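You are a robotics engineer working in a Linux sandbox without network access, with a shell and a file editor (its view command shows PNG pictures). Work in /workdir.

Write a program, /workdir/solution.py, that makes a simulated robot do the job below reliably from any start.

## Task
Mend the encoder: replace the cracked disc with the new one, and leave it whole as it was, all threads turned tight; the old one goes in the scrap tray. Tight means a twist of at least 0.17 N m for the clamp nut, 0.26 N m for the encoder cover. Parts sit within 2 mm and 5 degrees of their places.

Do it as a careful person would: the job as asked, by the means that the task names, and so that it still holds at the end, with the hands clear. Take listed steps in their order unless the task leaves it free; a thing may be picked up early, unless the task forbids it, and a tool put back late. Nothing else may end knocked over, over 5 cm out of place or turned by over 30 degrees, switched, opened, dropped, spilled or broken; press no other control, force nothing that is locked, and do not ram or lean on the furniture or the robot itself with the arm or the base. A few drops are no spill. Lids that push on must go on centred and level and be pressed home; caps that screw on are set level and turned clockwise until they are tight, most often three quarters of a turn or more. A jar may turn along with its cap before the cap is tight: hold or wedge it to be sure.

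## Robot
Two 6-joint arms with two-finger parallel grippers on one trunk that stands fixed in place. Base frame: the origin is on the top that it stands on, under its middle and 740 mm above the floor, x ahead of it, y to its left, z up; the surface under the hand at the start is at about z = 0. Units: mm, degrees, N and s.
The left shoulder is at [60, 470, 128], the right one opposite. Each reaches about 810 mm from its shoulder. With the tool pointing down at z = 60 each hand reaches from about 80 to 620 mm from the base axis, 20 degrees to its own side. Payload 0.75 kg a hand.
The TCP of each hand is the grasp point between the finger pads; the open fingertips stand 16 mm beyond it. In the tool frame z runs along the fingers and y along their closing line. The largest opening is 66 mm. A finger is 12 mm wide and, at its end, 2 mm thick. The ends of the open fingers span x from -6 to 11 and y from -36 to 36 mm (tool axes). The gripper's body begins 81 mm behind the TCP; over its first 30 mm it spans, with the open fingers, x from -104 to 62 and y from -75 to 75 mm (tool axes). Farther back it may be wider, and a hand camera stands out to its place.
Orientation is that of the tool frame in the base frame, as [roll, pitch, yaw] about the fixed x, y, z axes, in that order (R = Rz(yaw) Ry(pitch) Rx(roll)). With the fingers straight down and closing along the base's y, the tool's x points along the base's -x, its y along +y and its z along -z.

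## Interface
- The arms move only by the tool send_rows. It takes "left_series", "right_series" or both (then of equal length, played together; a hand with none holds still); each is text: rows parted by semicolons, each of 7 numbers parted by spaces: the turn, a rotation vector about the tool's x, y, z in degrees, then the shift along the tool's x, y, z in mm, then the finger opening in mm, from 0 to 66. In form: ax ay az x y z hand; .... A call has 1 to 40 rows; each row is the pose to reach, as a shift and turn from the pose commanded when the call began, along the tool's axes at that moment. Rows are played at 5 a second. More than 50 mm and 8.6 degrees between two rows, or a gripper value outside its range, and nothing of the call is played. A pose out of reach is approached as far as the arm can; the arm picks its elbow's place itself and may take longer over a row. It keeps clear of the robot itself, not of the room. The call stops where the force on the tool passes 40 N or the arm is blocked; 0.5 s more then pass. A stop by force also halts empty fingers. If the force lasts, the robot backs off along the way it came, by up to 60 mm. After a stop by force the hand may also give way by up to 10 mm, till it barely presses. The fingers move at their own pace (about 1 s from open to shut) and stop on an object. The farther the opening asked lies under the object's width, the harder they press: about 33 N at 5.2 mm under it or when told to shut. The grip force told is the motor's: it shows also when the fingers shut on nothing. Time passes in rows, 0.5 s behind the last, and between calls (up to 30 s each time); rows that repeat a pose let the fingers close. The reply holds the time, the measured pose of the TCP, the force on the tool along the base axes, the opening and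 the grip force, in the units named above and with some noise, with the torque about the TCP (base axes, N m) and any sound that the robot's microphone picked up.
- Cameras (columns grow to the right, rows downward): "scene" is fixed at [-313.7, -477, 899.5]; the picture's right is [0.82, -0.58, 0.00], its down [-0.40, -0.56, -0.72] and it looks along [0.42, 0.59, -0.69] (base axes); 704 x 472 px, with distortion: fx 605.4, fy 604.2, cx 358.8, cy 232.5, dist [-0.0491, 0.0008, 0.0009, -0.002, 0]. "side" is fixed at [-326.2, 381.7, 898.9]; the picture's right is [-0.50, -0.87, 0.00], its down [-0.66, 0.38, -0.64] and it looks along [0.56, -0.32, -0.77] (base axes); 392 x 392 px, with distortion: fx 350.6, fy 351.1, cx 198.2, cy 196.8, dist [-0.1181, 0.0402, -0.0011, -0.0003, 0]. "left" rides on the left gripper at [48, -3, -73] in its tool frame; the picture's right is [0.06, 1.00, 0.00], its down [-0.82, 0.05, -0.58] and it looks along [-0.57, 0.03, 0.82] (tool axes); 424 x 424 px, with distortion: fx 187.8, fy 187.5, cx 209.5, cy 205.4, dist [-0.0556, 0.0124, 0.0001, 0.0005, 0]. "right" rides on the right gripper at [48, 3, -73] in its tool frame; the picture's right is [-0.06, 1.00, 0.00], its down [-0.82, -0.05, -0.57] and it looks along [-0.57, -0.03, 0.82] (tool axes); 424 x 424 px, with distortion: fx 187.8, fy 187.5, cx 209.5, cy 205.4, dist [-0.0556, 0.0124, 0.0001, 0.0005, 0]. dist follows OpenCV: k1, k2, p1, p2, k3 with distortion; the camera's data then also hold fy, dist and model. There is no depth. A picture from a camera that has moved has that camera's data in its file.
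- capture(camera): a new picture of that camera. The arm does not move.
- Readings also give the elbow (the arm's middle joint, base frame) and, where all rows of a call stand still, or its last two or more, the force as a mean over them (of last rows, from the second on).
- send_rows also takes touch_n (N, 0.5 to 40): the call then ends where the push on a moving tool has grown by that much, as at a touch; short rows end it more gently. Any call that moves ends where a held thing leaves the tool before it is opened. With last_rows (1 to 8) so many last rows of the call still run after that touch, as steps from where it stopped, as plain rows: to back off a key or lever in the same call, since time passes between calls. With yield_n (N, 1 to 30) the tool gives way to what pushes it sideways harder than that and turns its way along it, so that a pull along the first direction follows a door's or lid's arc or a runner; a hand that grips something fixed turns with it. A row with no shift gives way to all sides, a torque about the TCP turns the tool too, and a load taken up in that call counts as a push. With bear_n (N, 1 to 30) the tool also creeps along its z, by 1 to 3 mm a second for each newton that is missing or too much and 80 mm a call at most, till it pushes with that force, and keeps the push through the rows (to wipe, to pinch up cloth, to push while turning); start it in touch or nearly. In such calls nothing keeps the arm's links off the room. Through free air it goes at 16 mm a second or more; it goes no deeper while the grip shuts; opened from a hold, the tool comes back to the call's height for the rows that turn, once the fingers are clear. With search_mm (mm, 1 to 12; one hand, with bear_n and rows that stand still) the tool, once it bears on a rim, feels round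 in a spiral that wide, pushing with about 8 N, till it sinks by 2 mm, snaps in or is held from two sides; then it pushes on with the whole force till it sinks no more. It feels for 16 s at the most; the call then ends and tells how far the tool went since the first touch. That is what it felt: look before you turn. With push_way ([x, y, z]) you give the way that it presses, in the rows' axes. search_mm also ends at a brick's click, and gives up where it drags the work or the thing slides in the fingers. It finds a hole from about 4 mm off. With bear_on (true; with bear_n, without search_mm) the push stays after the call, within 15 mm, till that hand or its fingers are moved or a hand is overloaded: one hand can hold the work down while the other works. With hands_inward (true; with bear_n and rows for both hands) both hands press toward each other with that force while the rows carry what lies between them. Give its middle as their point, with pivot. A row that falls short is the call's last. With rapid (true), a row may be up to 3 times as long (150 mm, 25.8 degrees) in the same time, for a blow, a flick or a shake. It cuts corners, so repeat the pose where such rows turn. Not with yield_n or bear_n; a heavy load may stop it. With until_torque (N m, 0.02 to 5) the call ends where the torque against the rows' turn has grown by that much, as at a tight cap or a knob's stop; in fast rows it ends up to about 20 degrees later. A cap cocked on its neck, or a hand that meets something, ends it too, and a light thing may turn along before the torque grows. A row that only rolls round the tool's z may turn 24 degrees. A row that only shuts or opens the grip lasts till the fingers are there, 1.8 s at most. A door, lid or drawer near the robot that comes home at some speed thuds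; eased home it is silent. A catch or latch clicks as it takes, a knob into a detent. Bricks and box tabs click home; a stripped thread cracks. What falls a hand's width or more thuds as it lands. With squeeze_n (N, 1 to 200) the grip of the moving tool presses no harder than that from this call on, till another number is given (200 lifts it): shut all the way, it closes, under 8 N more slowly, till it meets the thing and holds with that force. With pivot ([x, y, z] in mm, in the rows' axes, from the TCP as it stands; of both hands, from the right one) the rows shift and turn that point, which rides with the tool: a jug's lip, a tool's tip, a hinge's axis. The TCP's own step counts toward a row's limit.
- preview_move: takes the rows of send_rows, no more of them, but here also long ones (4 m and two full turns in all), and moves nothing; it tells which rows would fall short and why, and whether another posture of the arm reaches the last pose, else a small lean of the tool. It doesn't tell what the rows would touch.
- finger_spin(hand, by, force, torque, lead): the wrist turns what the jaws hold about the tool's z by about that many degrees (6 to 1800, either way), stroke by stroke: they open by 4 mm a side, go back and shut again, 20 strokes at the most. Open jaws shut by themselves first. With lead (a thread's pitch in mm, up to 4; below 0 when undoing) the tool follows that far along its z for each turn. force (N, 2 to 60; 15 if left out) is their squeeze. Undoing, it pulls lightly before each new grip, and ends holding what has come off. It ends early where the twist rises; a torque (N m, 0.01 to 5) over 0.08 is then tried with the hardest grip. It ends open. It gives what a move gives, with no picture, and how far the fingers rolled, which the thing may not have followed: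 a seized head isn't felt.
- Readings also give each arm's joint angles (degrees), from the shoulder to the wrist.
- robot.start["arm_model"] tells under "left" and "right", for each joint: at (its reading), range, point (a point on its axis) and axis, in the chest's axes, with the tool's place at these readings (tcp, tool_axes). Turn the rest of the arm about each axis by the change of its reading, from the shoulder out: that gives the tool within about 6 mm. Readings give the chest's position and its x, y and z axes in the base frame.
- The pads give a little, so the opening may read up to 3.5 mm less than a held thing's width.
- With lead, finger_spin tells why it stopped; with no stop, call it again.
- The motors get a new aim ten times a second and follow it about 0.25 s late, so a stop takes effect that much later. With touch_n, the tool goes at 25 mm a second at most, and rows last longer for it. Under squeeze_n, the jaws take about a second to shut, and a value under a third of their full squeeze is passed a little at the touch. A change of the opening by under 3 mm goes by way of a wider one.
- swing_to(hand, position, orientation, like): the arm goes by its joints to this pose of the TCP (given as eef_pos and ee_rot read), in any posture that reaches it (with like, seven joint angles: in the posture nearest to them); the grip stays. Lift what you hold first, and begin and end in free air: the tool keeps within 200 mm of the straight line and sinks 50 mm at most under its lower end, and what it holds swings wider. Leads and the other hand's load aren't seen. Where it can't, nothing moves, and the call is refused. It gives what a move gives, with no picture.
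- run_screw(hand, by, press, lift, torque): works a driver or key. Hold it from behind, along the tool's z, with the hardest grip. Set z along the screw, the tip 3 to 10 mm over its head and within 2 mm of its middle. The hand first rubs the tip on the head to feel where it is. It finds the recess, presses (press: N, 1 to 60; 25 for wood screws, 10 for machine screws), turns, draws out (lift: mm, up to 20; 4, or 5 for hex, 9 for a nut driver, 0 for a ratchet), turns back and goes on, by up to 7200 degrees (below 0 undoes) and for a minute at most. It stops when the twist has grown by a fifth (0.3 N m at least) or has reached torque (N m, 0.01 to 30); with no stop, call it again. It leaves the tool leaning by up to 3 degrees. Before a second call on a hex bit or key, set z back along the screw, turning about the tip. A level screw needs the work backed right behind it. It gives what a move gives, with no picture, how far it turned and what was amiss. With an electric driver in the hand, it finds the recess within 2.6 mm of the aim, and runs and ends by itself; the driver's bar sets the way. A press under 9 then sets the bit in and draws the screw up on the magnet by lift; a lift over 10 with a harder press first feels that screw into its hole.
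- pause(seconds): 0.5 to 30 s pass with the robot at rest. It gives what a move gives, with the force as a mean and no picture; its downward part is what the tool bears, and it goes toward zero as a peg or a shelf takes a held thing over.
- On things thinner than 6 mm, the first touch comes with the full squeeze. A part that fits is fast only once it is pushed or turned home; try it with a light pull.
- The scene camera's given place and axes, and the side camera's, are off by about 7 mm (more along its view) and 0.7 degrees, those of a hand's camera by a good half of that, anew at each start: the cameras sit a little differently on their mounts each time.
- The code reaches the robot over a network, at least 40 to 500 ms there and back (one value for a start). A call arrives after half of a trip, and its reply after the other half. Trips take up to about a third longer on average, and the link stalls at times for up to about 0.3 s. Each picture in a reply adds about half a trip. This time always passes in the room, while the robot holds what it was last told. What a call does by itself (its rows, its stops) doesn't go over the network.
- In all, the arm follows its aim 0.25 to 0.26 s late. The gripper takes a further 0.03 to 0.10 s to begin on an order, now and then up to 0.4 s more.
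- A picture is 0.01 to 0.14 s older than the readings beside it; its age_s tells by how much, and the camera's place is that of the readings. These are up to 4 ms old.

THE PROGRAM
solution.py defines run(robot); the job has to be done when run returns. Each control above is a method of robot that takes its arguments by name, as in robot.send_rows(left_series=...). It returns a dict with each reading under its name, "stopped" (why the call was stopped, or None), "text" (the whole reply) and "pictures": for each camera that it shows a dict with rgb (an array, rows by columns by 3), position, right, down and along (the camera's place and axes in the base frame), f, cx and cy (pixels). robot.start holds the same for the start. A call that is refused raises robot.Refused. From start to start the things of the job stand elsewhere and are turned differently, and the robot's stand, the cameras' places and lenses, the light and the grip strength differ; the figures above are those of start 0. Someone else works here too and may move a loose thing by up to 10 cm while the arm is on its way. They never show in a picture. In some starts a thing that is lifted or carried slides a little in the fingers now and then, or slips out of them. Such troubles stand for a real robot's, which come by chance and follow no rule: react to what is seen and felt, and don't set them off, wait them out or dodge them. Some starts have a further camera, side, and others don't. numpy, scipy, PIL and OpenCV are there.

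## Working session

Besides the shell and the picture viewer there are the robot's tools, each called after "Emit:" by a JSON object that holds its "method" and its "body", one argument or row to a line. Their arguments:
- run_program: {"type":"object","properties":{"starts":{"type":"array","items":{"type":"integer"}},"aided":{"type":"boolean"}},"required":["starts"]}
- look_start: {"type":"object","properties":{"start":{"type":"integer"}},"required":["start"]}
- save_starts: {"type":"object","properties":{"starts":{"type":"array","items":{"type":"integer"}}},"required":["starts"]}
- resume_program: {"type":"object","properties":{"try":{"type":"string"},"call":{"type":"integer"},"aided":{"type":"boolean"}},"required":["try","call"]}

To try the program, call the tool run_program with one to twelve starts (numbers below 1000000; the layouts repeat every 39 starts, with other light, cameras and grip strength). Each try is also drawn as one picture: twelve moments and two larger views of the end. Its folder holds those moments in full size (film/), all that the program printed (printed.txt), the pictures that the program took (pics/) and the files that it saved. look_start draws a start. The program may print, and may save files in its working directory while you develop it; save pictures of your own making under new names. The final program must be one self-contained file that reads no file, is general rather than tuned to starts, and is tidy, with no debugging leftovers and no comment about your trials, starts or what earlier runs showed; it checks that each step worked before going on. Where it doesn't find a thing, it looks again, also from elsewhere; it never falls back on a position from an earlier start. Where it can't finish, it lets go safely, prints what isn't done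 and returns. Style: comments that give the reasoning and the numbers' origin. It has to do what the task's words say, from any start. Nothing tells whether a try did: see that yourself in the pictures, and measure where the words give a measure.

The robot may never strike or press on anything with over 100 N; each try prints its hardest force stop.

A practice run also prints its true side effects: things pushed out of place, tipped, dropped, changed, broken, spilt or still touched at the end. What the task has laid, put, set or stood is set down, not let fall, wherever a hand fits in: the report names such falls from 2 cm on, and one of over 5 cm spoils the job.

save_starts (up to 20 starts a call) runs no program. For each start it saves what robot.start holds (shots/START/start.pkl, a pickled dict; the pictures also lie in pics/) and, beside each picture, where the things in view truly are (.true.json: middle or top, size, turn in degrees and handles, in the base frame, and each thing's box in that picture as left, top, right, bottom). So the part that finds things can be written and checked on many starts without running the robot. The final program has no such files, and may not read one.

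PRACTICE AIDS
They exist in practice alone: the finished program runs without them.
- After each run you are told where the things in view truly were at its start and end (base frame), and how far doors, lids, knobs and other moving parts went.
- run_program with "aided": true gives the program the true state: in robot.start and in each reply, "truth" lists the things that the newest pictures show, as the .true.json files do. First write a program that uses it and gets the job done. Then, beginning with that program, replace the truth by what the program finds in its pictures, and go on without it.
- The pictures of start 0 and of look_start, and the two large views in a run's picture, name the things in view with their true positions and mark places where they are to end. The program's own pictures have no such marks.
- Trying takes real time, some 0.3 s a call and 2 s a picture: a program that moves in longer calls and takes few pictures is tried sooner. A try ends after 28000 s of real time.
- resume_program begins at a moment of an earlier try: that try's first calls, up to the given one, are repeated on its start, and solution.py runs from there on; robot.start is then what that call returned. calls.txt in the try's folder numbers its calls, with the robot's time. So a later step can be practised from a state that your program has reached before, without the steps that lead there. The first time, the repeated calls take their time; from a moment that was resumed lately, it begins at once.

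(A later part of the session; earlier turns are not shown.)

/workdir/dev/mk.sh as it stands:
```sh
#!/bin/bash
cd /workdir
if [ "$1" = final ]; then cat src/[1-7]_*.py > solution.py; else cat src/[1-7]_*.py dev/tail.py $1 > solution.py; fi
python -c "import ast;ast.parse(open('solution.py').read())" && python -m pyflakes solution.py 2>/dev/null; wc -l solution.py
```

```bash
cd /workdir; cat runs/042_start32/printed.txt; grep -n "drag" runs/042_start32/log.txt | cut -c1-230 | head -70; cat dev/tail.py | head -90
```

```text
Mishap: the new disc had to be drawn into the open.
Mishap: the new disc had to be drawn into the open.
Mishap: the new disc had to be drawn into the open.
Mishap: the new disc had to be drawn into the open.
Mishap: the new disc has slid in the fingers.
True
calls 397 pics 24 time 713.6 cpu 13
13:=== drag new disc (call 3)
14:c4 t365.0 drag/open/send n2 [0.000 0.000 0.000 0.000 0.000 0.000 0.000]  [48.5, 372.0, 170.0] q6 0.1 F [-0.6, -0.8, 1.1] Mz 0.08 w 0.0 25.7  
81:c72 t389.3 drag/open/send n2 [0.000 0.000 0.000 0.000 0.000 0.000 37.000]  [48.6, 372.8, 168.7] q6 0.3 F [0.8, -0.2, -0.2] Mz -0.02 w 37.0 0.2  
89:c77 t400.3 drag/open/send n2 [0.000 0.000 0.000 0.000 0.000 0.000 0.000]  [84.2, 331.9, 61.3] q6 -163.2 F [0.9, 0.7, 0.5] Mz -0.03 w 0.0 25.3  
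94:c81 t407.0 drag/go/send n3 [0.009 0.005 -0.019 0.028 -0.101 1.490 0.000]  [74.8, 344.0, 20.9] q6 -164.2 F [3.1, -2.1, 5.5] Mz -0.09 w 0.0 25.3  
95:c82 t411.4 drag/go/send n18 [-0.333 0.760 -0.202 41.101 -2.759 -22.236 0.000] {'bear_n': 6} [92.0, 333.7, 19.4] q6 -167.6 F [-13.9, 15.0, 17.0] Mz 0.07 w 0.0 25.5  
96:c83 t413.6 drag/go/send n7 [-0.344 0.564 0.217 -2.024 2.556 -48.105 0.000]  [117.1, 310.0, 61.0] q6 -166.7 F [-1.2, -0.8, -2.8] Mz -0.02 w 0.0 25.9  
110:=== drag new disc (call 91)
111:c92 t430.4 drag/open/send n2 [0.000 0.000 0.000 0.000 0.000 0.000 0.000]  [82.8, 344.1, 171.2] q6 -0.1 F [1.6, 0.0, 1.9] Mz -0.01 w 0.0 25.6  
179:c161 t454.5 drag/open/send n2 [0.000 0.000 0.000 0.000 0.000 0.000 37.000]  [82.3, 345.3, 169.4] q6 0.2 F [1.1, 0.1, -0.4] Mz -0.06 w 37.0 0.0  
187:c166 t464.9 drag/open/send n2 [0.000 0.000 0.000 0.000 0.000 0.000 0.000]  [83.5, 332.4, 58.5] q6 -163.0 F [0.1, 1.9, 0.0] Mz 0.03 w 0.0 26.0  
192:c170 t471.8 drag/go/send n3 [0.010 0.005 -0.019 0.027 -0.101 1.489 0.000]  [74.6, 343.4, 20.9] q6 -164.2 F [1.6, -0.3, 5.5] Mz -0.09 w 0.0 25.9  
194:c171 t476.0 drag/go/send n17 [-0.328 0.767 -0.207 41.290 -3.158 -21.847 0.000] {'bear_n': 6} [92.9, 333.0, 19.4] q6 -167.6 F [-15.7, 14.4, 17.0] Mz 0.1 w 0.0 26.2  
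195:c172 t478.2 drag/go/send n7 [-0.182 0.050 -0.042 -1.838 2.301 -46.503 0.000]  [120.4, 307.6, 57.6] q6 -167.0 F [-0.4, 1.1, -3.5] Mz -0.03 w 0.0 26.3  
208:=== drag new disc (call 179)
209:c180 t493.6 drag/open/send n2 [0.000 0.000 0.000 0.000 0.000 0.000 0.000]  [84.8, 344.4, 172.4] q6 0.1 F [1.3, -1.1, 2.3] Mz -0.02 w 0.0 25.8  
263:c235 t513.3 drag/open/send n2 [0.000 0.000 0.000 0.000 0.000 0.000 37.000]  [84.2, 345.1, 171.6] q6 0.6 F [2.0, 0.9, -0.3] Mz -0.05 w 37.0 0.1  
268:c238 t518.4 drag/open/send n2 [0.000 0.000 0.000 0.000 0.000 0.000 0.000]  [73.3, 333.4, 62.5] q6 5.8 F [1.1, -0.6, 1.1] Mz -0.07 w 0.0 25.5  
274:c242 t525.3 drag/go/send n3 [0.053 0.011 0.024 0.085 -0.432 1.508 0.000]  [70.5, 342.2, 19.8] q6 6.0 F [0.8, 1.8, 6.6] Mz -0.03 w 0.0 25.9  
276:c243 t529.7 drag/go/send n18 [-0.014 -1.229 0.017 -39.122 22.886 -12.101 0.000] {'bear_n': 6} [102.4, 316.0, 16.9] q6 -0.7 F [-3.0, 5.6, 14.5] Mz 0.02 w 0.0 25.6  
277:c244 t532.0 drag/go/send n7 [0.279 -0.145 0.310 -0.080 -2.699 -45.761 0.000]  [104.8, 309.0, 56.6] q6 -0.4 F [0.9, 0.2, -2.7] Mz -0.04 w 0.0 25.8  
293:=== drag new disc (call 254)
294:c255 t544.8 drag/open/send n2 [0.000 0.000 0.000 0.000 0.000 0.000 0.000]  [79.8, 344.6, 172.1] q6 -0.4 F [-0.5, -1.9, 2.7] Mz 0.03 w 0.0 26.1  
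329:c291 t558.1 drag/open/send n2 [0.000 0.000 0.000 0.000 0.000 0.000 37.000]  [79.9, 345.0, 170.9] q6 -0.6 F [-0.8, -1.3, 1.4] Mz 0.04 w 37.0 0.2  
337:c296 t568.5 drag/open/send n2 [0.000 0.000 0.000 0.000 0.000 0.000 0.000]  [41.4, 331.9, 59.4] q6 -168.4 F [-0.9, -2.2, 0.7] Mz 0.05 w 0.0 25.6  
344:c301 t576.7 drag/go/send n3 [-0.016 -0.055 0.267 -0.627 1.409 1.746 0.000]  [34.8, 342.9, 22.8] q6 -167.5 F [2.1, -1.9, 3.4] Mz -0.05 w 0.0 26.2  
346:c302 t580.9 drag/go/send n17 [-0.041 0.528 0.082 2.301 43.715 -2.369 0.000] {'bear_n': 6} [-2.8, 328.1, 23.0] q6 -160.0 F [3.9, 4.5, 7.7] Mz -0.09 w 0.0 25.5  
348:c303 t583.1 drag/go/send n7 [-0.490 0.791 0.281 -0.368 1.612 -48.719 0.000]  [1.3, 311.5, 64.2] q6 -159.2 F [0.1, 0.4, -2.3] Mz -0.01 w 0.0 26.4  


# ======================= development tail =======================
import os, pickle, sys, time, traceback
np.set_printoptions(precision=2, suppress=True, linewidth=220)
_LOG = []
_N = dict(call=0, pic=0, t=0.0)
_TRUTH = {}
_JOB = []
def log(*a):
    _LOG.append(' '.join(str(x) for x in a))
_names = {id(HOUSING): 'HOUS', id(COVER_SHAPE): 'COVER', id(NUT_SHAPE): 'NUT', id(NEW_DISC_SHAPE): 'DISC', id(OLD_DISC_SHAPE): 'OLD', id(CLOSED_ENCODER): 'CLOSED'}
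_locate = locate
_FITS = []
def locate(view, shape, guesses, span, doubt, axes=np.eye(3), covered_by=()):
    frame, match = _locate(view, shape, guesses, span, doubt, axes, covered_by)
    name = _names.get(id(shape)) or {NUT_SHAPE.rings: 'NUT', COVER_SHAPE.rings: 'COVER', NEW_DISC_SHAPE.rings: 'DISC', OLD_DISC_SHAPE.rings: 'OLD'}.get(shape.rings, 'FING')
    log(f"   fit p{_N['pic']} {sys._getframe(1).f_code.co_name} {name} m={match:.2f} at", frame[:3, 3], 'd', (frame[:3, 3] - guesses[0][:3, 3]) @ axes, 'rot', rotvec(frame[:3, :3] @ guesses[0][:3, :3].T) @ axes, f'tilt {tilt(frame):.1f}')
    try:
        e, px, _ = seen_edges(view, shape, frame, covered_by, 4)
        px = px[sample(view.open, px) > .5]
        _FITS.append(dict(pic=view.number if hasattr(view, 'number') else _N['pic'], name=name, match=match, px=px, frame=frame, cam=view.pose.copy(), who=sys._getframe(1).f_code.co_name, guess=guesses[0]))
    except Exception as ex:
        pass
    return frame, match
_look = Arm.look
def look(self):
    v = _look(self); v.number = _N['pic']
    _VIEWS[_N['pic']] = dict(pose=v.pose.copy(), tool=self.tool, width=self.width, joints=self.joints)
    return v
_VIEWS = {}
_PICS = {}
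Arm.look = look
class Spy:
    def __init__(s, robot):
        s._r = robot; s.start = robot.start; s.Refused = robot.Refused
    def __getattr__(s, name):
        f = getattr(s._r, name)
        def g(**kw):
            _N['call'] += 1
            r = f(**kw)
            who = '/'.join(sys._getframe(k).f_code.co_name for k in (4, 3, 2) if k < len(traceback.extract_stack()))
            t = r.get('truth')
            if t:
                for x in (t['things'] if isinstance(t, dict) else t):
                    if any(k in x['name'] for k in ('disc', 'clamp nut', 'encoder cover', 'scrap tray')) and 'centre' in x and (x['name'] not in _TRUTH or norm(np.subtract(x['centre'], _TRUTH[x['name']]['centre'])) > .9 or x['yaw'] != _TRUTH[x['name']]['yaw']):
                        log('   truth', x['name'], x.get('centre'), 'tilt', x.get('tilt'), 'yaw', x.get('yaw'))
                    _TRUTH[x['name']] = x
            if name == 'capture':
                _N['pic'] += 1
                _PICS[_N['pic']] = r['pictures'][kw['camera']]
            elif name == 'preview_move':
                if 'fall short' in r['text']: log(f"c{_N['call']} preview", r['text'][:160].replace('\n', ' '))
            else:
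                _N['t'] = r.get('time')
                extra = [l for l in r['text'].split('\n') if not l.startswith(('left_', 'right_', 'chest', 'time', 'left joints allow', 'truth'))]
                ser = kw.get('left_series', '')
                log(f"c{_N['call']} t{r.get('time')} {who} n{ser.count(';') + 1} [{ser.split(';')[-1]}]", {k: v for k, v in kw.items() if 'series' not in k} or '', r.get('left_eef_pos'), 'q6', r['left_joint angles'][6], 'F', r.get('left_contact_force'), 'Mz', r['left_moment'][2], 'w', r.get('left_gripper_width'), r.get('left_gripper_force'), r.get('stopped') or '', [x[:150] for x in extra] or '')
            return r
        return g
_move = Arm.move
def move(self, goal, within=6.0):
    n = _N['call']; _move(self, goal, within)
    m = inv(goal) @ self.tool
    if _N['call'] > n: log('      move miss', m[:3, 3], f'tilt {tilt(m):.2f} within', within)
Arm.move = move
_PARTS = {p.name: p for p in (COVER, NUT, OLD_DISC, NEW_DISC)}
_SNAP = {}
def _snap(job):
    import copy
    a = {k: v for k, v in job.arm.__dict__.items() if k != 'robot'}; a['holding'] = a['holding'] and a['holding'].name
    s = {k: v for k, v in job.scene.__dict__.items() if k != 'arm'}
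    for k in 'fitted', 'lying': s[k] = {p.name: v for p, v in s[k].items()}
    s['bare'] = None if s['bare'] is None else np.packbits(s['bare'])
    _SNAP[_N['call']] = copy.deepcopy((a, s))
def _restore(robot, state):
    a, s = state; job = Job.__new__(Job); job.robot = robot; job.failed_rolls = []
    job.arm = Arm.__new__(Arm); job.arm.__dict__.update(a); job.arm.robot = robot; job.arm.push = 0; job.arm.holding = _PARTS.get(a['holding'])
    job.scene = Scene(job.arm); job.scene.__dict__.update(s)
    for k in 'fitted', 'lying': setattr(job.scene, k, {_PARTS[p]: v for p, v in s[k].items()})
    job.scene.bare = np.unpackbits(s['bare'])[:GRID[..., 0].size].reshape(GRID.shape[:2]).astype(bool)
    return job
for _k in ('drag', 'pick_up', 'turn_up', 'set_aside', 'fetch', 'set_down', 'put_on', 'screw_home', 'tighten', 'unscrew', 'lift', 'get_ready', 'scrap', 'back_off'):
    def _wrap(k, f):
        def g(self, *a):
            log(f'=== {k}', *[x.name if isinstance(x, Part) else (x[:3, 3] if isinstance(x, np.ndarray) else '' if isinstance(x, list) else x) for x in a], f"(call {_N['call']})")
            if not _JOB: _JOB.append(self)
            _snap(self)
            return f(self, *a)
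        return g
```

```bash
cd /workdir; dev/mk.sh; tail -30 dev/tail.py
```

```text
1782 solution.py
    n, k = len(_LOG), len(_FITS)
    try:
        return _sl(self, view, part)
    finally:
        fs = sorted(_FITS[k + 1:], key=lambda f: -f['match']); del _LOG[n + 1:]; _FITS[k + 1:] = fs[:1]
        if fs: log('      others', [(round(f['match'], 2), int(tilt(f['frame'])), f['frame'][:2, 3].round()) for f in fs[:3]])
Scene.see_lying = see_lying
_sv = Scene.survey
def survey(self):
    _sv(self); log('   offsets', self.arm.offsets, 'stand', self.stand[:3, 3], 'leaflet', None if self.leaflet is None else (self.leaflet[:3, 3], heading(self.leaflet[:, 0])), 'tray', self.tray, 'carrier', self.carrier, 'lying', {p.name: f[:3, 3] for p, f in self.lying.items()})
Scene.survey = survey
_ft = Scene.find_tray
def find_tray(self):
    _ft(self); log('   tray', self.tray)
Scene.find_tray = find_tray
_print = print
def print(*a):
    log('>>>', *a); _print(*a)
_run = run
def run(robot):
    t = time.process_time()
    try:
        _run(Spy(robot))
    except Exception:
        print(traceback.format_exc()[-900:])
    finally:
        _print('calls', _N['call'], 'pics', _N['pic'], 'time', _N['t'], 'cpu', round(time.process_time() - t))
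        open('log.txt', 'w').write('\n'.join(_LOG) + '\n')
        j = _JOB[0] if _JOB else None
        pickle.dump(dict(snap=_SNAP, fits=_FITS, views=_VIEWS, pics=_PICS, start=robot.start, bare=j and j.scene.bare, mount=j and j.arm.mount, offsets=j and j.arm.offsets), open('dbg.pkl', 'wb'))
```

Emit:
{"method": "run_program", "body": {
  "starts": [100,101,102,103,104,105,106,107,108,109,110,111],
  "aided": true
}}

```text
start 100: the program ran to its end; ended at 700 s after 385 calls; force stops 0; side effects: none; picture: runs/045_start100/film.png
truly, at the start (base frame, mm): new disc middle [4.0, 218.0, 12.0], turned -111.0 degrees; encoder cover middle [175.0, 140.0, 82.0], turned -90.0 degrees; encoder scrap top [215.0, -90.0, 4.0], turned -90.0 degrees; card tray left back ear middle [234.0, -558.0, 2.0], turned to 0.0 degrees (shut 90.0, open 0.0); card tray left inner wall middle [145.0, -488.0, 2.0], turned to 0.0 degrees (shut 90.0, open 0.0); leaflet middle [474.0, -680.0, 133.0], turned -90.0 degrees; card tray left wall top middle [145.0, -520.0, 2.0], turned to 0.0 degrees (shut 90.0, open 0.0); card tray left outer wall middle [145.0, -552.0, 2.0], turned to 0.0 degrees (shut 90.0, open 0.0); card tray back wall middle [236.0, -680.0, 2.0], turned to 0.0 degrees (shut 90.0, open 0.0); card tray middle [145.0, -680.0, 2.0], turned -90.0 degrees; blue impeller middle [50.0, -320.0, 23.0], turned -79.0 degrees; red impeller middle [320.0, -770.0, 23.0], turned -90.0 degrees
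truly, at the end (base frame, mm): new disc middle [175.0, 140.0, 76.0], turned -61.0 degrees; encoder cover middle [175.0, 140.0, 82.0], turned 22.0 degrees; cracked disc middle [212.0, -75.0, 12.0], turned -94.0 degrees; encoder scrap top [215.0, -90.0, 4.0], turned -90.0 degrees; disc carrier middle [27.0, 279.0, 11.0], turned -120.0 degrees; card tray left back ear middle [234.0, -558.0, 2.0], turned to 0.0 degrees (shut 90.0, open 0.0); card tray left inner wall middle [145.0, -488.0, 2.0], turned to 0.0 degrees (shut 90.0, open 0.0); leaflet middle [474.0, -680.0, 133.0], turned -90.0 degrees; card tray left wall top middle [145.0, -520.0, 2.0], turned to 0.0 degrees (shut 90.0, open 0.0); card tray left outer wall middle [145.0, -552.0, 2.0], turned to 0.0 degrees (shut 90.0, open 0.0); card tray back wall middle [236.0, -680.0, 2.0], turned to 0.0 degrees (shut 90.0, open 0.0); leaflet middle [408.0, 95.0, 133.0], turned -83.0 degrees; card tray middle [145.0, -680.0, 2.0], turned -90.0 degrees; blue impeller middle [50.0, -320.0, 23.0], turned -79.0 degrees; red impeller middle [320.0, -770.0, 23.0], turned -90.0 degrees
truly, parts that move: card tray left back ear turns from 90 (shut) to 0 (open) degrees: 0 at the start, 0 to 0 on the way, 0 at the end; card tray left inner wall turns from 90 (shut) to 0 (open) degrees: 0 at the start, 0 to 0 on the way, 0 at the end; card tray left wall top turns from 90 (shut) to 0 (open) degrees: 0 at the start, 0 to 0 on the way, 0 at the end; card tray left outer wall turns from 90 (shut) to 0 (open) degrees: 0 at the start, 0 to 0 on the way, 0 at the end; card tray back wall turns from 90 (shut) to 0 (open) degrees: 0 at the start, 0 to 0 on the way, 0 at the end
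The clamp nut is turned to 0.29 N m.
The cover is turned to 0.52 N m.
Done.
calls 385 pics 78 time 700.2 cpu 21

start 101: the program ran to its end; ended at 767 s after 401 calls; force stops 0; side effects: none; picture: runs/045_start101/film.png
truly, at the start (base frame, mm): new disc middle [217.0, 354.0, 8.0], turned 1.0 degrees; encoder cover middle [175.0, 140.0, 82.0], turned -90.0 degrees; encoder scrap top [215.0, -90.0, 4.0], turned -90.0 degrees; disc carrier middle [145.0, 340.0, 11.0], turned -90.0 degrees; card tray left back ear middle [234.0, -558.0, 2.0], turned to 0.0 degrees (shut 90.0, open 0.0); leaflet middle [407.0, 101.0, 133.0], turned -84.0 degrees; card tray left inner wall middle [145.0, -488.0, 2.0], turned to 0.0 degrees (shut 90.0, open 0.0); leaflet middle [474.0, -680.0, 133.0], turned -90.0 degrees; card tray left wall top middle [145.0, -520.0, 2.0], turned to 0.0 degrees (shut 90.0, open 0.0); card tray left outer wall middle [145.0, -552.0, 2.0], turned to 0.0 degrees (shut 90.0, open 0.0); card tray back wall middle [236.0, -680.0, 2.0], turned to 0.0 degrees (shut 90.0, open 0.0); card tray middle [145.0, -680.0, 2.0], turned -90.0 degrees; blue impeller middle [50.0, -320.0, 23.0], turned -79.0 degrees; red impeller middle [320.0, -770.0, 23.0], turned -90.0 degrees
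truly, at the end (base frame, mm): new disc middle [175.0, 140.0, 76.0], turned -35.0 degrees; encoder cover middle [175.0, 140.0, 82.0], turned -11.0 degrees; cracked disc middle [215.0, -77.0, 12.0], turned -92.0 degrees; encoder scrap top [215.0, -91.0, 4.0], turned -90.0 degrees; disc carrier middle [145.0, 340.0, 11.0], turned -90.0 degrees; card tray left back ear middle [234.0, -558.0, 2.0], turned to 0.0 degrees (shut 90.0, open 0.0); card tray left inner wall middle [145.0, -488.0, 2.0], turned to 0.0 degrees (shut 90.0, open 0.0); leaflet middle [474.0, -680.0, 133.0], turned -90.0 degrees; card tray left wall top middle [145.0, -520.0, 2.0], turned to 0.0 degrees (shut 90.0, open 0.0); card tray left outer wall middle [145.0, -552.0, 2.0], turned to 0.0 degrees (shut 90.0, open 0.0); card tray back wall middle [236.0, -680.0, 2.0], turned to 0.0 degrees (shut 90.0, open 0.0); leaflet middle [407.0, 101.0, 133.0], turned -84.0 degrees; card tray middle [145.0, -680.0, 2.0], turned -90.0 degrees; blue impeller middle [50.0, -320.0, 23.0], turned -79.0 degrees; red impeller middle [320.0, -770.0, 23.0], turned -90.0 degrees
truly, parts that move: card tray left back ear turns from 90 (shut) to 0 (open) degrees: 0 at the start, 0 to 0 on the way, 0 at the end; card tray left inner wall turns from 90 (shut) to 0 (open) degrees: 0 at the start, 0 to 0 on the way, 0 at the end; card tray left wall top turns from 90 (shut) to 0 (open) degrees: 0 at the start, 0 to 0 on the way, 0 at the end; card tray left outer wall turns from 90 (shut) to 0 (open) degrees: 0 at the start, 0 to 0 on the way, 0 at the end; card tray back wall turns from 90 (shut) to 0 (open) degrees: 0 at the start, 0 to 0 on the way, 0 at the end
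Mishap: the clamp nut is no longer where it was.
The clamp nut is turned to 0.27 N m.
The cover is turned to 0.42 N m.
Done.
calls 401 pics 85 time 766.6 cpu 26

start 102: the program ran to its end; ended at 763 s after 416 calls; force stops 0; side effects: none; picture: runs/045_start102/film.png
truly, at the start (base frame, mm): new disc middle [54.0, 242.0, 8.0], turned -157.0 degrees; encoder cover middle [175.0, 140.0, 82.0], turned -90.0 degrees; encoder scrap top [215.0, -90.0, 4.0], turned -90.0 degrees; leaflet middle [446.0, 131.0, 133.0], turned -86.0 degrees; card tray left back ear middle [234.0, -558.0, 2.0], turned to 0.0 degrees (shut 90.0, open 0.0); disc carrier middle [145.0, 340.0, 11.0], turned -90.0 degrees; card tray left inner wall middle [145.0, -488.0, 2.0], turned to 0.0 degrees (shut 90.0, open 0.0); leaflet middle [474.0, -680.0, 133.0], turned -90.0 degrees; card tray left wall top middle [145.0, -520.0, 2.0], turned to 0.0 degrees (shut 90.0, open 0.0); card tray left outer wall middle [145.0, -552.0, 2.0], turned to 0.0 degrees (shut 90.0, open 0.0); card tray back wall middle [236.0, -680.0, 2.0], turned to 0.0 degrees (shut 90.0, open 0.0); card tray middle [145.0, -680.0, 2.0], turned -90.0 degrees; blue impeller middle [50.0, -320.0, 23.0], turned -79.0 degrees; red impeller middle [320.0, -770.0, 23.0], turned -90.0 degrees
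truly, at the end (base frame, mm): new disc middle [175.0, 140.0, 76.0], turned -137.0 degrees; encoder cover middle [175.0, 140.0, 82.0], turned 22.0 degrees; cracked disc middle [216.0, -78.0, 12.0], turned -91.0 degrees; encoder scrap top [215.0, -90.0, 4.0], turned -90.0 degrees; disc carrier middle [145.0, 340.0, 11.0], turned -90.0 degrees; card tray left back ear middle [234.0, -558.0, 2.0], turned to 0.0 degrees (shut 90.0, open 0.0); card tray left inner wall middle [145.0, -488.0, 2.0], turned to 0.0 degrees (shut 90.0, open 0.0); leaflet middle [474.0, -680.0, 133.0], turned -90.0 degrees; card tray left wall top middle [145.0, -520.0, 2.0], turned to 0.0 degrees (shut 90.0, open 0.0); card tray left outer wall middle [145.0, -552.0, 2.0], turned to 0.0 degrees (shut 90.0, open 0.0); leaflet middle [446.0, 131.0, 133.0], turned -86.0 degrees; card tray back wall middle [236.0, -680.0, 2.0], turned to 0.0 degrees (shut 90.0, open 0.0); card tray middle [145.0, -680.0, 2.0], turned -90.0 degrees; blue impeller middle [50.0, -320.0, 23.0], turned -79.0 degrees; red impeller middle [320.0, -770.0, 23.0], turned -90.0 degrees
truly, parts that move: card tray left back ear turns from 90 (shut) to 0 (open) degrees: 0 at the start, 0 to 0 on the way, 0 at the end; card tray left inner wall turns from 90 (shut) to 0 (open) degrees: 0 at the start, 0 to 0 on the way, 0 at the end; card tray left wall top turns from 90 (shut) to 0 (open) degrees: 0 at the start, 0 to 0 on the way, 0 at the end; card tray left outer wall turns from 90 (shut) to 0 (open) degrees: 0 at the start, 0 to 0 on the way, 0 at the end; card tray back wall turns from 90 (shut) to 0 (open) degrees: 0 at the start, 0 to 0 on the way, 0 at the end
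The clamp nut is turned to 0.30 N m.
The cover is turned to 0.46 N m.
Done.
calls 416 pics 83 time 762.5 cpu 22

start 103: the program ran to its end; ended at 745 s after 391 calls; force stops 0; side effects: none; picture: runs/045_start103/film.png
truly, at the start (base frame, mm): new disc middle [211.0, 259.0, 8.0], turned 69.0 degrees; encoder cover middle [175.0, 140.0, 82.0], turned -90.0 degrees; encoder scrap top [215.0, -90.0, 4.0], turned -90.0 degrees; card tray left back ear middle [234.0, -558.0, 2.0], turned to 0.0 degrees (shut 90.0, open 0.0); disc carrier middle [137.0, 292.0, 11.0], turned -60.0 degrees; leaflet middle [474.0, -680.0, 133.0], turned -90.0 degrees; card tray left inner wall middle [145.0, -488.0, 2.0], turned to 0.0 degrees (shut 90.0, open 0.0); card tray left wall top middle [145.0, -520.0, 2.0], turned to 0.0 degrees (shut 90.0, open 0.0); card tray left outer wall middle [145.0, -552.0, 2.0], turned to 0.0 degrees (shut 90.0, open 0.0); card tray back wall middle [236.0, -680.0, 2.0], turned to 0.0 degrees (shut 90.0, open 0.0); card tray middle [145.0, -680.0, 2.0], turned -90.0 degrees; card tray left front ear middle [56.0, -558.0, 2.0], turned to 0.0 degrees (shut 90.0, open 0.0); blue impeller middle [50.0, -320.0, 23.0], turned -79.0 degrees; red impeller middle [320.0, -770.0, 23.0], turned -90.0 degrees; leaflet middle [435.0, 17.0, 133.0], turned -79.0 degrees
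truly, at the end (base frame, mm): new disc middle [175.0, 140.0, 76.0], turned 51.0 degrees; encoder cover middle [175.0, 140.0, 82.0], turned -40.0 degrees; cracked disc middle [215.0, -76.0, 12.0], turned -86.0 degrees; encoder scrap top [215.0, -90.0, 4.0], turned -90.0 degrees; disc carrier middle [137.0, 292.0, 11.0], turned -60.0 degrees; card tray left back ear middle [234.0, -558.0, 2.0], turned to 0.0 degrees (shut 90.0, open 0.0); leaflet middle [474.0, -680.0, 133.0], turned -90.0 degrees; card tray left inner wall middle [145.0, -488.0, 2.0], turned to 0.0 degrees (shut 90.0, open 0.0); card tray left wall top middle [145.0, -520.0, 2.0], turned to 0.0 degrees (shut 90.0, open 0.0); card tray left outer wall middle [145.0, -552.0, 2.0], turned to 0.0 degrees (shut 90.0, open 0.0); card tray back wall middle [236.0, -680.0, 2.0], turned to 0.0 degrees (shut 90.0, open 0.0); card tray middle [145.0, -680.0, 2.0], turned -90.0 degrees; card tray left front ear middle [56.0, -558.0, 2.0], turned to 0.0 degrees (shut 90.0, open 0.0); blue impeller middle [50.0, -320.0, 23.0], turned -79.0 degrees; red impeller middle [320.0, -770.0, 23.0], turned -90.0 degrees
truly, parts that move: card tray left back ear turns from 90 (shut) to 0 (open) degrees: 0 at the start, 0 to 0 on the way, 0 at the end; card tray left inner wall turns from 90 (shut) to 0 (open) degrees: 0 at the start, 0 to 0 on the way, 0 at the end; card tray left wall top turns from 90 (shut) to 0 (open) degrees: 0 at the start, 0 to 0 on the way, 0 at the end; card tray left outer wall turns from 90 (shut) to 0 (open) degrees: 0 at the start, 0 to 0 on the way, 0 at the end; card tray back wall turns from 90 (shut) to 0 (open) degrees: 0 at the start, 0 to 0 on the way, 0 at the end; card tray left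 front ear turns from 90 (shut) to 0 (open) degrees: 0 at the start, 0 to 0 on the way, 0 at the end
The clamp nut is turned to 0.28 N m.
The cover is turned to 0.55 N m.
Done.
calls 391 pics 80 time 745.2 cpu 21

start 104: the program ran to its end; ended at 641 s after 394 calls; force stops 0; side effects: none; picture: runs/045_start104/film.png
truly, at the start (base frame, mm): new disc middle [71.0, 300.0, 8.0], turned -180.0 degrees; encoder cover middle [175.0, 140.0, 82.0], turned -90.0 degrees; encoder scrap top [215.0, -90.0, 4.0], turned -90.0 degrees; card tray left back ear middle [234.0, -558.0, 2.0], turned to 0.0 degrees (shut 90.0, open 0.0); card tray left inner wall middle [145.0, -488.0, 2.0], turned to 0.0 degrees (shut 90.0, open 0.0); leaflet middle [474.0, -680.0, 133.0], turned -90.0 degrees; card tray left wall top middle [145.0, -520.0, 2.0], turned to 0.0 degrees (shut 90.0, open 0.0); card tray left outer wall middle [145.0, -552.0, 2.0], turned to 0.0 degrees (shut 90.0, open 0.0); disc carrier middle [145.0, 340.0, 11.0], turned -90.0 degrees; card tray back wall middle [236.0, -680.0, 2.0], turned to 0.0 degrees (shut 90.0, open 0.0); card tray middle [145.0, -680.0, 2.0], turned -90.0 degrees; blue impeller middle [50.0, -320.0, 23.0], turned -79.0 degrees; red impeller middle [320.0, -770.0, 23.0], turned -90.0 degrees
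truly, at the end (base frame, mm): new disc middle [175.0, 140.0, 76.0], turned -165.0 degrees; encoder cover middle [175.0, 140.0, 82.0], turned 40.0 degrees; cracked disc middle [211.0, -76.0, 12.0], turned -90.0 degrees; encoder scrap top [215.0, -90.0, 4.0], turned -90.0 degrees; disc carrier middle [145.0, 340.0, 11.0], turned -90.0 degrees; card tray left back ear middle [234.0, -558.0, 2.0], turned to 0.0 degrees (shut 90.0, open 0.0); card tray left inner wall middle [145.0, -488.0, 2.0], turned to 0.0 degrees (shut 90.0, open 0.0); leaflet middle [474.0, -680.0, 133.0], turned -90.0 degrees; card tray left wall top middle [145.0, -520.0, 2.0], turned to 0.0 degrees (shut 90.0, open 0.0); card tray left outer wall middle [145.0, -552.0, 2.0], turned to 0.0 degrees (shut 90.0, open 0.0); card tray back wall middle [236.0, -680.0, 2.0], turned to 0.0 degrees (shut 90.0, open 0.0); card tray middle [145.0, -680.0, 2.0], turned -90.0 degrees; blue impeller middle [50.0, -320.0, 23.0], turned -79.0 degrees; leaflet middle [403.0, 38.0, 133.0], turned -86.0 degrees; red impeller middle [320.0, -770.0, 23.0], turned -90.0 degrees
truly, parts that move: card tray left back ear turns from 90 (shut) to 0 (open) degrees: 0 at the start, 0 to 0 on the way, 0 at the end; card tray left inner wall turns from 90 (shut) to 0 (open) degrees: 0 at the start, 0 to 0 on the way, 0 at the end; card tray left wall top turns from 90 (shut) to 0 (open) degrees: 0 at the start, 0 to 0 on the way, 0 at the end; card tray left outer wall turns from 90 (shut) to 0 (open) degrees: 0 at the start, 0 to 0 on the way, 0 at the end; card tray back wall turns from 90 (shut) to 0 (open) degrees: 0 at the start, 0 to 0 on the way, 0 at the end
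The clamp nut is turned to 0.28 N m.
Mishap: the cover is no longer where it was.
The cover is turned to 0.40 N m.
Done.
calls 394 pics 83 time 640.5 cpu 33

start 105: the program ran to its end; ended at 925 s after 518 calls; force stops 0; side effects: none; picture: runs/045_start105/film.png
truly, at the start (base frame, mm): new disc middle [178.0, 253.0, 8.0], turned -159.0 degrees; encoder cover middle [125.0, 140.0, 82.0], turned -90.0 degrees; encoder scrap top [165.0, -90.0, 4.0], turned -90.0 degrees; leaflet middle [424.0, -680.0, 133.0], turned -90.0 degrees; card tray left back ear middle [184.0, -558.0, 2.0], turned to 0.0 degrees (shut 90.0, open 0.0); card tray left outer wall middle [95.0, -552.0, 2.0], turned to 0.0 degrees (shut 90.0, open 0.0); card tray back wall middle [186.0, -680.0, 2.0], turned to 0.0 degrees (shut 90.0, open 0.0); leaflet middle [354.0, 74.0, 133.0], turned -90.0 degrees; disc carrier middle [95.0, 340.0, 11.0], turned -90.0 degrees; red impeller middle [270.0, -770.0, 23.0], turned -90.0 degrees; card tray middle [95.0, -680.0, 2.0], turned -90.0 degrees
truly, at the end (base frame, mm): new disc middle [125.0, 140.0, 76.0], turned -178.0 degrees; encoder cover middle [125.0, 140.0, 82.0], turned 32.0 degrees; cracked disc middle [163.0, -83.0, 12.0], turned -90.0 degrees; encoder scrap top [165.0, -91.0, 4.0], turned -90.0 degrees; disc carrier middle [95.0, 340.0, 11.0], turned -90.0 degrees; leaflet middle [424.0, -680.0, 133.0], turned -90.0 degrees; card tray left back ear middle [184.0, -558.0, 2.0], turned to 0.0 degrees (shut 90.0, open 0.0); leaflet middle [354.0, 74.0, 133.0], turned -90.0 degrees; card tray left outer wall middle [95.0, -552.0, 2.0], turned to 0.0 degrees (shut 90.0, open 0.0); card tray back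 wall middle [186.0, -680.0, 2.0], turned to 0.0 degrees (shut 90.0, open 0.0); red impeller middle [270.0, -770.0, 23.0], turned -90.0 degrees; card tray middle [95.0, -680.0, 2.0], turned -90.0 degrees
truly, parts that move: card tray left back ear turns from 90 (shut) to 0 (open) degrees: 0 at the start, 0 to 0 on the way, 0 at the end; card tray left outer wall turns from 90 (shut) to 0 (open) degrees: 0 at the start, 0 to 0 on the way, 0 at the end; card tray back wall turns from 90 (shut) to 0 (open) degrees: 0 at the start, 0 to 0 on the way, 0 at the end
Mishap: the clamp nut slipped out of the fingers.
Mishap: the clamp nut doesn't lie as it seemed to.
Mishap: the clamp nut doesn't lie as it seemed to.
Mishap: the clamp nut is no longer where it was.
Mishap: the clamp nut doesn't lie as it seemed to.
The clamp nut is turned to 0.28 N m.
The cover is turned to 0.50 N m.
Done.
calls 518 pics 106 time 925.0 cpu 39

start 106: the program ran to its end; ended at 767 s after 419 calls; force stops 0; side effects: none; picture: runs/045_start106/film.png
truly, at the start (base frame, mm): new disc middle [145.0, 46.0, 8.0], turned -30.0 degrees; encoder cover middle [175.0, 140.0, 82.0], turned -90.0 degrees; encoder scrap top [215.0, -90.0, 4.0], turned -90.0 degrees; leaflet middle [429.0, 151.0, 133.0], turned -78.0 degrees; scrap tray middle [215.0, -90.0, 12.0], turned -90.0 degrees; disc carrier middle [145.0, 340.0, 11.0], turned -90.0 degrees; blue impeller middle [50.0, -320.0, 23.0], turned -79.0 degrees
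truly, at the end (base frame, mm): new disc middle [175.0, 140.0, 76.0], turned -24.0 degrees; encoder cover middle [175.0, 140.0, 82.0], turned 30.0 degrees; cracked disc middle [213.0, -72.0, 12.0], turned -93.0 degrees; encoder scrap top [215.0, -90.0, 4.0], turned -90.0 degrees; disc carrier middle [145.0, 340.0, 11.0], turned -90.0 degrees; card tray left inner wall middle [145.0, -488.0, 2.0], turned to 0.0 degrees (shut 90.0, open 0.0); card tray left wall top middle [145.0, -520.0, 2.0], turned to 0.0 degrees (shut 90.0, open 0.0); card tray left back ear middle [234.0, -558.0, 2.0], turned to 0.0 degrees (shut 90.0, open 0.0); blue impeller middle [50.0, -320.0, 23.0], turned -79.0 degrees; card tray left outer wall middle [145.0, -552.0, 2.0], turned to 0.0 degrees (shut 90.0, open 0.0); leaflet middle [429.0, 151.0, 133.0], turned -78.0 degrees; card tray left front ear middle [56.0, -558.0, 2.0], turned to 0.0 degrees (shut 90.0, open 0.0); scrap tray middle [215.0, -90.0, 12.0], turned -90.0 degrees; card tray back wall middle [236.0, -680.0, 2.0], turned to 0.0 degrees (shut 90.0, open 0.0); card tray middle [145.0, -680.0, 2.0], turned -90.0 degrees; leaflet middle [474.0, -680.0, 133.0], turned -90.0 degrees
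truly, parts that move: card tray left inner wall turns from 90 (shut) to 0 (open) degrees: 0 at the start, 0 to 0 on the way, 0 at the end; card tray left back ear turns from 90 (shut) to 0 (open) degrees: 0 at the start, 0 to 0 on the way, 0 at the end; card tray left outer wall turns from 90 (shut) to 0 (open) degrees: 0 at the start, 0 to 0 on the way, 0 at the end; card tray back wall turns from 90 (shut) to 0 (open) degrees: 0 at the start, 0 to 0 on the way, 0 at the end; card tray left wall top turns from 90 (shut) to 0 (open) degrees: 0 at the start, 0 to 0 on the way, 0 at the end; card tray left front ear turns from 90 (shut) to 0 (open) degrees: 0 at the start, 0 to 0 on the way, 0 at the end
The clamp nut is turned to 0.29 N m.
The cover is turned to 0.44 N m.
Done.
calls 419 pics 85 time 766.4 cpu 22

start 107: the program ran to its end; ended at 899 s after 427 calls; force stops 0; side effects: none; picture: runs/045_start107/film.png
truly, at the start (base frame, mm): new disc middle [11.0, 138.0, 8.0], turned 29.0 degrees; encoder cover middle [175.0, 140.0, 82.0], turned -90.0 degrees; encoder scrap top [215.0, -90.0, 4.0], turned -90.0 degrees; leaflet middle [434.0, 275.0, 133.0], turned -84.0 degrees; card tray left back ear middle [234.0, -558.0, 2.0], turned to 0.0 degrees (shut 90.0, open 0.0); card tray left inner wall middle [145.0, -488.0, 2.0], turned to 0.0 degrees (shut 90.0, open 0.0); card tray left wall top middle [145.0, -520.0, 2.0], turned to 0.0 degrees (shut 90.0, open 0.0); leaflet middle [474.0, -680.0, 133.0], turned -90.0 degrees; card tray left outer wall middle [145.0, -552.0, 2.0], turned to 0.0 degrees (shut 90.0, open 0.0); card tray back wall middle [236.0, -680.0, 2.0], turned to 0.0 degrees (shut 90.0, open 0.0);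 card tray left front ear middle [56.0, -558.0, 2.0], turned to 0.0 degrees (shut 90.0, open 0.0); card tray middle [145.0, -680.0, 2.0], turned -90.0 degrees; blue impeller middle [50.0, -320.0, 23.0], turned -79.0 degrees; red impeller middle [320.0, -770.0, 23.0], turned -90.0 degrees; disc carrier middle [21.0, 207.0, 11.0], turned -107.0 degrees
truly, at the end (base frame, mm): new disc middle [175.0, 140.0, 76.0], turned 84.0 degrees; encoder cover middle [175.0, 140.0, 82.0], turned 9.0 degrees; cracked disc middle [216.0, -76.0, 12.0], turned -95.0 degrees; encoder scrap top [215.0, -90.0, 4.0], turned -90.0 degrees; leaflet middle [434.0, 275.0, 133.0], turned -84.0 degrees; card tray left back ear middle [234.0, -558.0, 2.0], turned to 0.0 degrees (shut 90.0, open 0.0); card tray left inner wall middle [145.0, -488.0, 2.0], turned to 0.0 degrees (shut 90.0, open 0.0); card tray left wall top middle [145.0, -520.0, 2.0], turned to 0.0 degrees (shut 90.0, open 0.0); leaflet middle [474.0, -680.0, 133.0], turned -90.0 degrees; disc carrier middle [21.0, 207.0, 11.0], turned -107.0 degrees; card tray left outer wall middle [145.0, -552.0, 2.0], turned to 0.0 degrees (shut 90.0, open 0.0); card tray back wall middle [236.0, -680.0, 2.0], turned to 0.0 degrees (shut 90.0, open 0.0); card tray left front ear middle [56.0, -558.0, 2.0], turned to 0.0 degrees (shut 90.0, open 0.0); card tray middle [145.0, -680.0, 2.0], turned -90.0 degrees; blue impeller middle [50.0, -320.0, 23.0], turned -79.0 degrees; red impeller middle [320.0, -770.0, 23.0], turned -90.0 degrees
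truly, parts that move: card tray left back ear turns from 90 (shut) to 0 (open) degrees: 0 at the start, 0 to 0 on the way, 0 at the end; card tray left inner wall turns from 90 (shut) to 0 (open) degrees: 0 at the start, 0 to 0 on the way, 0 at the end; card tray left wall top turns from 90 (shut) to 0 (open) degrees: 0 at the start, 0 to 0 on the way, 0 at the end; card tray left outer wall turns from 90 (shut) to 0 (open) degrees: 0 at the start, 0 to 0 on the way, 0 at the end; card tray back wall turns from 90 (shut) to 0 (open) degrees: 0 at the start, 0 to 0 on the way, 0 at the end; card tray left front ear turns from 90 (shut) to 0 (open) degrees: 0 at the start, 0 to 0 on the way, 0 at the end
The clamp nut is turned to 0.29 N m.
The cover is turned to 0.48 N m.
Done.
calls 427 pics 86 time 898.6 cpu 22

start 108: the program ran to its end; ended at 704 s after 384 calls; force stops 0; side effects: none; picture: runs/045_start108/film.png
truly, at the start (base frame, mm): new disc middle [133.0, 244.0, 8.0], turned -52.0 degrees; encoder cover middle [175.0, 140.0, 82.0], turned -90.0 degrees; encoder scrap top [215.0, -90.0, 4.0], turned -90.0 degrees; card tray left back ear middle [234.0, -558.0, 2.0], turned to 0.0 degrees (shut 90.0, open 0.0); leaflet middle [383.0, 230.0, 133.0], turned -91.0 degrees; card tray left inner wall middle [145.0, -488.0, 2.0], turned to 0.0 degrees (shut 90.0, open 0.0); leaflet middle [474.0, -680.0, 133.0], turned -90.0 degrees; card tray left wall top middle [145.0, -520.0, 2.0], turned to 0.0 degrees (shut 90.0, open 0.0); card tray left outer wall middle [145.0, -552.0, 2.0], turned to 0.0 degrees (shut 90.0, open 0.0); card tray back wall middle [236.0, -680.0, 2.0], turned to 0.0 degrees (shut 90.0, open 0.0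); disc carrier middle [207.0, 288.0, 11.0], turned -111.0 degrees; card tray middle [145.0, -680.0, 2.0], turned -90.0 degrees; card tray left front ear middle [56.0, -558.0, 2.0], turned to 0.0 degrees (shut 90.0, open 0.0); blue impeller middle [50.0, -320.0, 23.0], turned -79.0 degrees; red impeller middle [320.0, -770.0, 23.0], turned -90.0 degrees
truly, at the end (base frame, mm): new disc middle [175.0, 140.0, 76.0], turned -32.0 degrees; encoder cover middle [175.0, 140.0, 82.0], turned 24.0 degrees; cracked disc middle [209.0, -73.0, 12.0], turned -93.0 degrees; encoder scrap top [215.0, -90.0, 4.0], turned -90.0 degrees; disc carrier middle [207.0, 288.0, 11.0], turned -111.0 degrees; leaflet middle [383.0, 230.0, 133.0], turned -91.0 degrees; card tray left back ear middle [234.0, -558.0, 2.0], turned to 0.0 degrees (shut 90.0, open 0.0); card tray left inner wall middle [145.0, -488.0, 2.0], turned to 0.0 degrees (shut 90.0, open 0.0); leaflet middle [474.0, -680.0, 133.0], turned -90.0 degrees; card tray left wall top middle [145.0, -520.0, 2.0], turned to 0.0 degrees (shut 90.0, open 0.0); card tray left outer wall middle [145.0, -552.0, 2.0], turned to 0.0 degrees (shut 90.0, open 0.0); card tray back wall middle [236.0, -680.0, 2.0], turned to 0.0 degrees (shut 90.0, open 0.0); card tray middle [145.0, -680.0, 2.0], turned -90.0 degrees; card tray left front ear middle [56.0, -558.0, 2.0], turned to 0.0 degrees (shut 90.0, open 0.0); blue impeller middle [50.0, -320.0, 23.0], turned -79.0 degrees; red impeller middle [320.0, -770.0, 23.0], turned -90.0 degrees
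truly, parts that move: card tray left back ear turns from 90 (shut) to 0 (open) degrees: 0 at the start, 0 to 0 on the way, 0 at the end; card tray left inner wall turns from 90 (shut) to 0 (open) degrees: 0 at the start, 0 to 0 on the way, 0 at the end; card tray left wall top turns from 90 (shut) to 0 (open) degrees: 0 at the start, 0 to 0 on the way, 0 at the end; card tray left outer wall turns from 90 (shut) to 0 (open) degrees: 0 at the start, 0 to 0 on the way, 0 at the end; card tray back wall turns from 90 (shut) to 0 (open) degrees: 0 at the start, 0 to 0 on the way, 0 at the end; card tray left front ear turns from 90 (shut) to 0 (open) degrees: 0 at the start, 0 to 0 on the way, 0 at the end
The clamp nut is turned to 0.26 N m.
The cover is turned to 0.49 N m.
Done.
calls 384 pics 79 time 703.8 cpu 22

start 109: the program ran to its end; ended at 745 s after 449 calls; force stops 0; side effects: none; picture: runs/045_start109/film.png
truly, at the start (base frame, mm): new disc middle [217.0, 50.0, 12.0], turned 61.0 degrees; encoder cover middle [175.0, 140.0, 82.0], turned -90.0 degrees; encoder scrap top [215.0, -90.0, 4.0], turned -90.0 degrees; leaflet middle [416.0, 21.0, 133.0], turned -96.0 degrees; scrap tray middle [215.0, -90.0, 12.0], turned -90.0 degrees; disc carrier middle [145.0, 340.0, 11.0], turned -90.0 degrees
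truly, at the end (base frame, mm): new disc middle [175.0, 140.0, 76.0], turned 79.0 degrees; encoder cover middle [175.0, 140.0, 82.0], turned 28.0 degrees; cracked disc middle [223.0, -72.0, 12.0], turned -94.0 degrees; encoder scrap top [215.0, -90.0, 4.0], turned -90.0 degrees; disc carrier middle [145.0, 340.0, 11.0], turned -90.0 degrees; card tray left inner wall middle [145.0, -488.0, 2.0], turned to 0.0 degrees (shut 90.0, open 0.0); card tray left wall top middle [145.0, -520.0, 2.0], turned to 0.0 degrees (shut 90.0, open 0.0); blue impeller middle [50.0, -320.0, 23.0], turned -79.0 degrees; card tray left back ear middle [234.0, -558.0, 2.0], turned to 0.0 degrees (shut 90.0, open 0.0); card tray left outer wall middle [145.0, -552.0, 2.0], turned to 0.0 degrees (shut 90.0, open 0.0); card tray left front ear middle [56.0, -558.0, 2.0], turned to 0.0 degrees (shut 90.0, open 0.0); scrap tray middle [215.0, -90.0, 12.0], turned -90.0 degrees; card tray back wall middle [236.0, -680.0, 2.0], turned to 0.0 degrees (shut 90.0, open 0.0); card tray middle [145.0, -680.0, 2.0], turned -90.0 degrees; leaflet middle [474.0, -680.0, 133.0], turned -90.0 degrees; leaflet middle [416.0, 21.0, 133.0], turned -96.0 degrees
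truly, parts that move: card tray left inner wall turns from 90 (shut) to 0 (open) degrees: 0 at the start, 0 to 0 on the way, 0 at the end; card tray left wall top turns from 90 (shut) to 0 (open) degrees: 0 at the start, 0 to 0 on the way, 0 at the end; card tray left back ear turns from 90 (shut) to 0 (open) degrees: 0 at the start, 0 to 0 on the way, 0 at the end; card tray left outer wall turns from 90 (shut) to 0 (open) degrees: 0 at the start, 0 to 0 on the way, 0 at the end; card tray back wall turns from 90 (shut) to 0 (open) degrees: 0 at the start, 0 to 0 on the way, 0 at the end; card tray left front ear turns from 90 (shut) to 0 (open) degrees: 0 at the start, 0 to 0 on the way, 0 at the end
Mishap: the clamp nut didn't slide on.
Mishap: the clamp nut is no longer where it was.
The clamp nut is turned to 0.28 N m.
The cover is turned to 0.41 N m.
Done.
calls 449 pics 102 time 744.5 cpu 30

start 110: the program ran to its end; ended at 593 s after 368 calls; force stops 0; side effects: none; picture: runs/045_start110/film.png
truly, at the start (base frame, mm): new disc middle [117.0, 305.0, 8.0], turned 166.0 degrees; encoder cover middle [125.0, 140.0, 82.0], turned -90.0 degrees; encoder scrap top [165.0, -90.0, 4.0], turned -90.0 degrees; leaflet middle [424.0, -680.0, 133.0], turned -90.0 degrees; disc carrier middle [180.0, 341.0, 11.0], turned -118.0 degrees; card tray left back ear middle [184.0, -558.0, 2.0], turned to 0.0 degrees (shut 90.0, open 0.0); leaflet middle [393.0, 152.0, 133.0], turned -93.0 degrees; card tray left outer wall middle [95.0, -552.0, 2.0], turned to 0.0 degrees (shut 90.0, open 0.0); card tray back wall middle [186.0, -680.0, 2.0], turned to 0.0 degrees (shut 90.0, open 0.0); red impeller middle [270.0, -770.0, 23.0],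 turned -90.0 degrees; card tray middle [95.0, -680.0, 2.0], turned -90.0 degrees; card tray left front ear middle [6.0, -558.0, 2.0], turned to 0.0 degrees (shut 90.0, open 0.0)
truly, at the end (base frame, mm): new disc middle [125.0, 140.0, 76.0], turned 157.0 degrees; encoder cover middle [125.0, 140.0, 82.0], turned 31.0 degrees; cracked disc middle [163.0, -78.0, 12.0], turned -90.0 degrees; encoder scrap top [165.0, -91.0, 4.0], turned -90.0 degrees; disc carrier middle [180.0, 341.0, 11.0], turned -118.0 degrees; leaflet middle [424.0, -680.0, 133.0], turned -90.0 degrees; leaflet middle [393.0, 152.0, 133.0], turned -93.0 degrees; card tray left back ear middle [184.0, -558.0, 2.0], turned to 0.0 degrees (shut 90.0, open 0.0); card tray left outer wall middle [95.0, -552.0, 2.0], turned to 0.0 degrees (shut 90.0, open 0.0); card tray back wall middle [186.0, -680.0, 2.0], turned to 0.0 degrees (shut 90.0, open 0.0); red impeller middle [270.0, -770.0, 23.0], turned -90.0 degrees; card tray middle [95.0, -680.0, 2.0], turned -90.0 degrees; card tray left front ear middle [6.0, -558.0, 2.0], turned to 0.0 degrees (shut 90.0, open 0.0)
truly, parts that move: card tray left back ear turns from 90 (shut) to 0 (open) degrees: 0 at the start, 0 to 0 on the way, 0 at the end; card tray left outer wall turns from 90 (shut) to 0 (open) degrees: 0 at the start, 0 to 0 on the way, 0 at the end; card tray back wall turns from 90 (shut) to 0 (open) degrees: 0 at the start, 0 to 0 on the way, 0 at the end; card tray left front ear turns from 90 (shut) to 0 (open) degrees: 0 at the start, 0 to 0 on the way, 0 at the end
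The clamp nut is turned to 0.27 N m.
The cover is turned to 0.43 N m.
Done.
calls 368 pics 78 time 592.5 cpu 22

start 111: the program ran to its end; ended at 679 s after 370 calls; force stops 0; side effects: none; picture: runs/045_start111/film.png
truly, at the start (base frame, mm): new disc middle [157.0, 57.0, 13.0], turned 55.0 degrees; encoder cover middle [175.0, 140.0, 82.0], turned -90.0 degrees; encoder scrap top [215.0, -90.0, 4.0], turned -90.0 degrees; leaflet middle [456.0, 186.0, 133.0], turned -93.0 degrees; disc carrier middle [145.0, 340.0, 11.0], turned -90.0 degrees; card tray left back ear middle [234.0, -558.0, 2.0], turned to 0.0 degrees (shut 90.0, open 0.0); card tray left inner wall middle [145.0, -488.0, 2.0], turned to 0.0 degrees (shut 90.0, open 0.0); leaflet middle [474.0, -680.0, 133.0], turned -90.0 degrees; card tray left wall top middle [145.0, -520.0, 2.0], turned to 0.0 degrees (shut 90.0, open 0.0); card tray left outer wall middle [145.0, -552.0, 2.0], turned to 0.0 degrees (shut 90.0, open 0.0); card tray back wall middle [236.0, -680.0, 2.0], turned to 0.0 degrees (shut 90.0, open 0.0); card tray middle [145.0, -680.0, 2.0], turned -90.0 degrees; blue impeller middle [50.0, -320.0, 23.0], turned -79.0 degrees; red impeller middle [320.0, -770.0, 23.0], turned -90.0 degrees; scrap tray middle [215.0, -90.0, 12.0], turned -90.0 degrees
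truly, at the end (base frame, mm): new disc middle [175.0, 140.0, 76.0], turned 70.0 degrees; encoder cover middle [175.0, 140.0, 82.0], turned 22.0 degrees; cracked disc middle [215.0, -78.0, 12.0], turned -37.0 degrees; encoder scrap top [215.0, -90.0, 4.0], turned -90.0 degrees; disc carrier middle [145.0, 340.0, 11.0], turned -90.0 degrees; card tray left back ear middle [234.0, -558.0, 2.0], turned to 0.0 degrees (shut 90.0, open 0.0); card tray left inner wall middle [145.0, -488.0, 2.0], turned to 0.0 degrees (shut 90.0, open 0.0); leaflet middle [474.0, -680.0, 133.0], turned -90.0 degrees; card tray left wall top middle [145.0, -520.0, 2.0], turned to 0.0 degrees (shut 90.0, open 0.0); card tray left outer wall middle [145.0, -552.0, 2.0], turned to 0.0 degrees (shut 90.0, open 0.0); leaflet middle [456.0, 186.0, 133.0], turned -93.0 degrees; card tray back wall middle [236.0, -680.0, 2.0], turned to 0.0 degrees (shut 90.0, open 0.0); card tray middle [145.0, -680.0, 2.0], turned -90.0 degrees; blue impeller middle [50.0, -320.0, 23.0], turned -79.0 degrees; red impeller middle [320.0, -770.0, 23.0], turned -90.0 degrees
truly, parts that move: card tray left back ear turns from 90 (shut) to 0 (open) degrees: 0 at the start, 0 to 0 on the way, 0 at the end; card tray left inner wall turns from 90 (shut) to 0 (open) degrees: 0 at the start, 0 to 0 on the way, 0 at the end; card tray left wall top turns from 90 (shut) to 0 (open) degrees: 0 at the start, 0 to 0 on the way, 0 at the end; card tray left outer wall turns from 90 (shut) to 0 (open) degrees: 0 at the start, 0 to 0 on the way, 0 at the end; card tray back wall turns from 90 (shut) to 0 (open) degrees: 0 at the start, 0 to 0 on the way, 0 at the end
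The clamp nut is turned to 0.27 N m.
The cover is turned to 0.51 N m.
Done.
calls 370 pics 77 time 679.3 cpu 20
```

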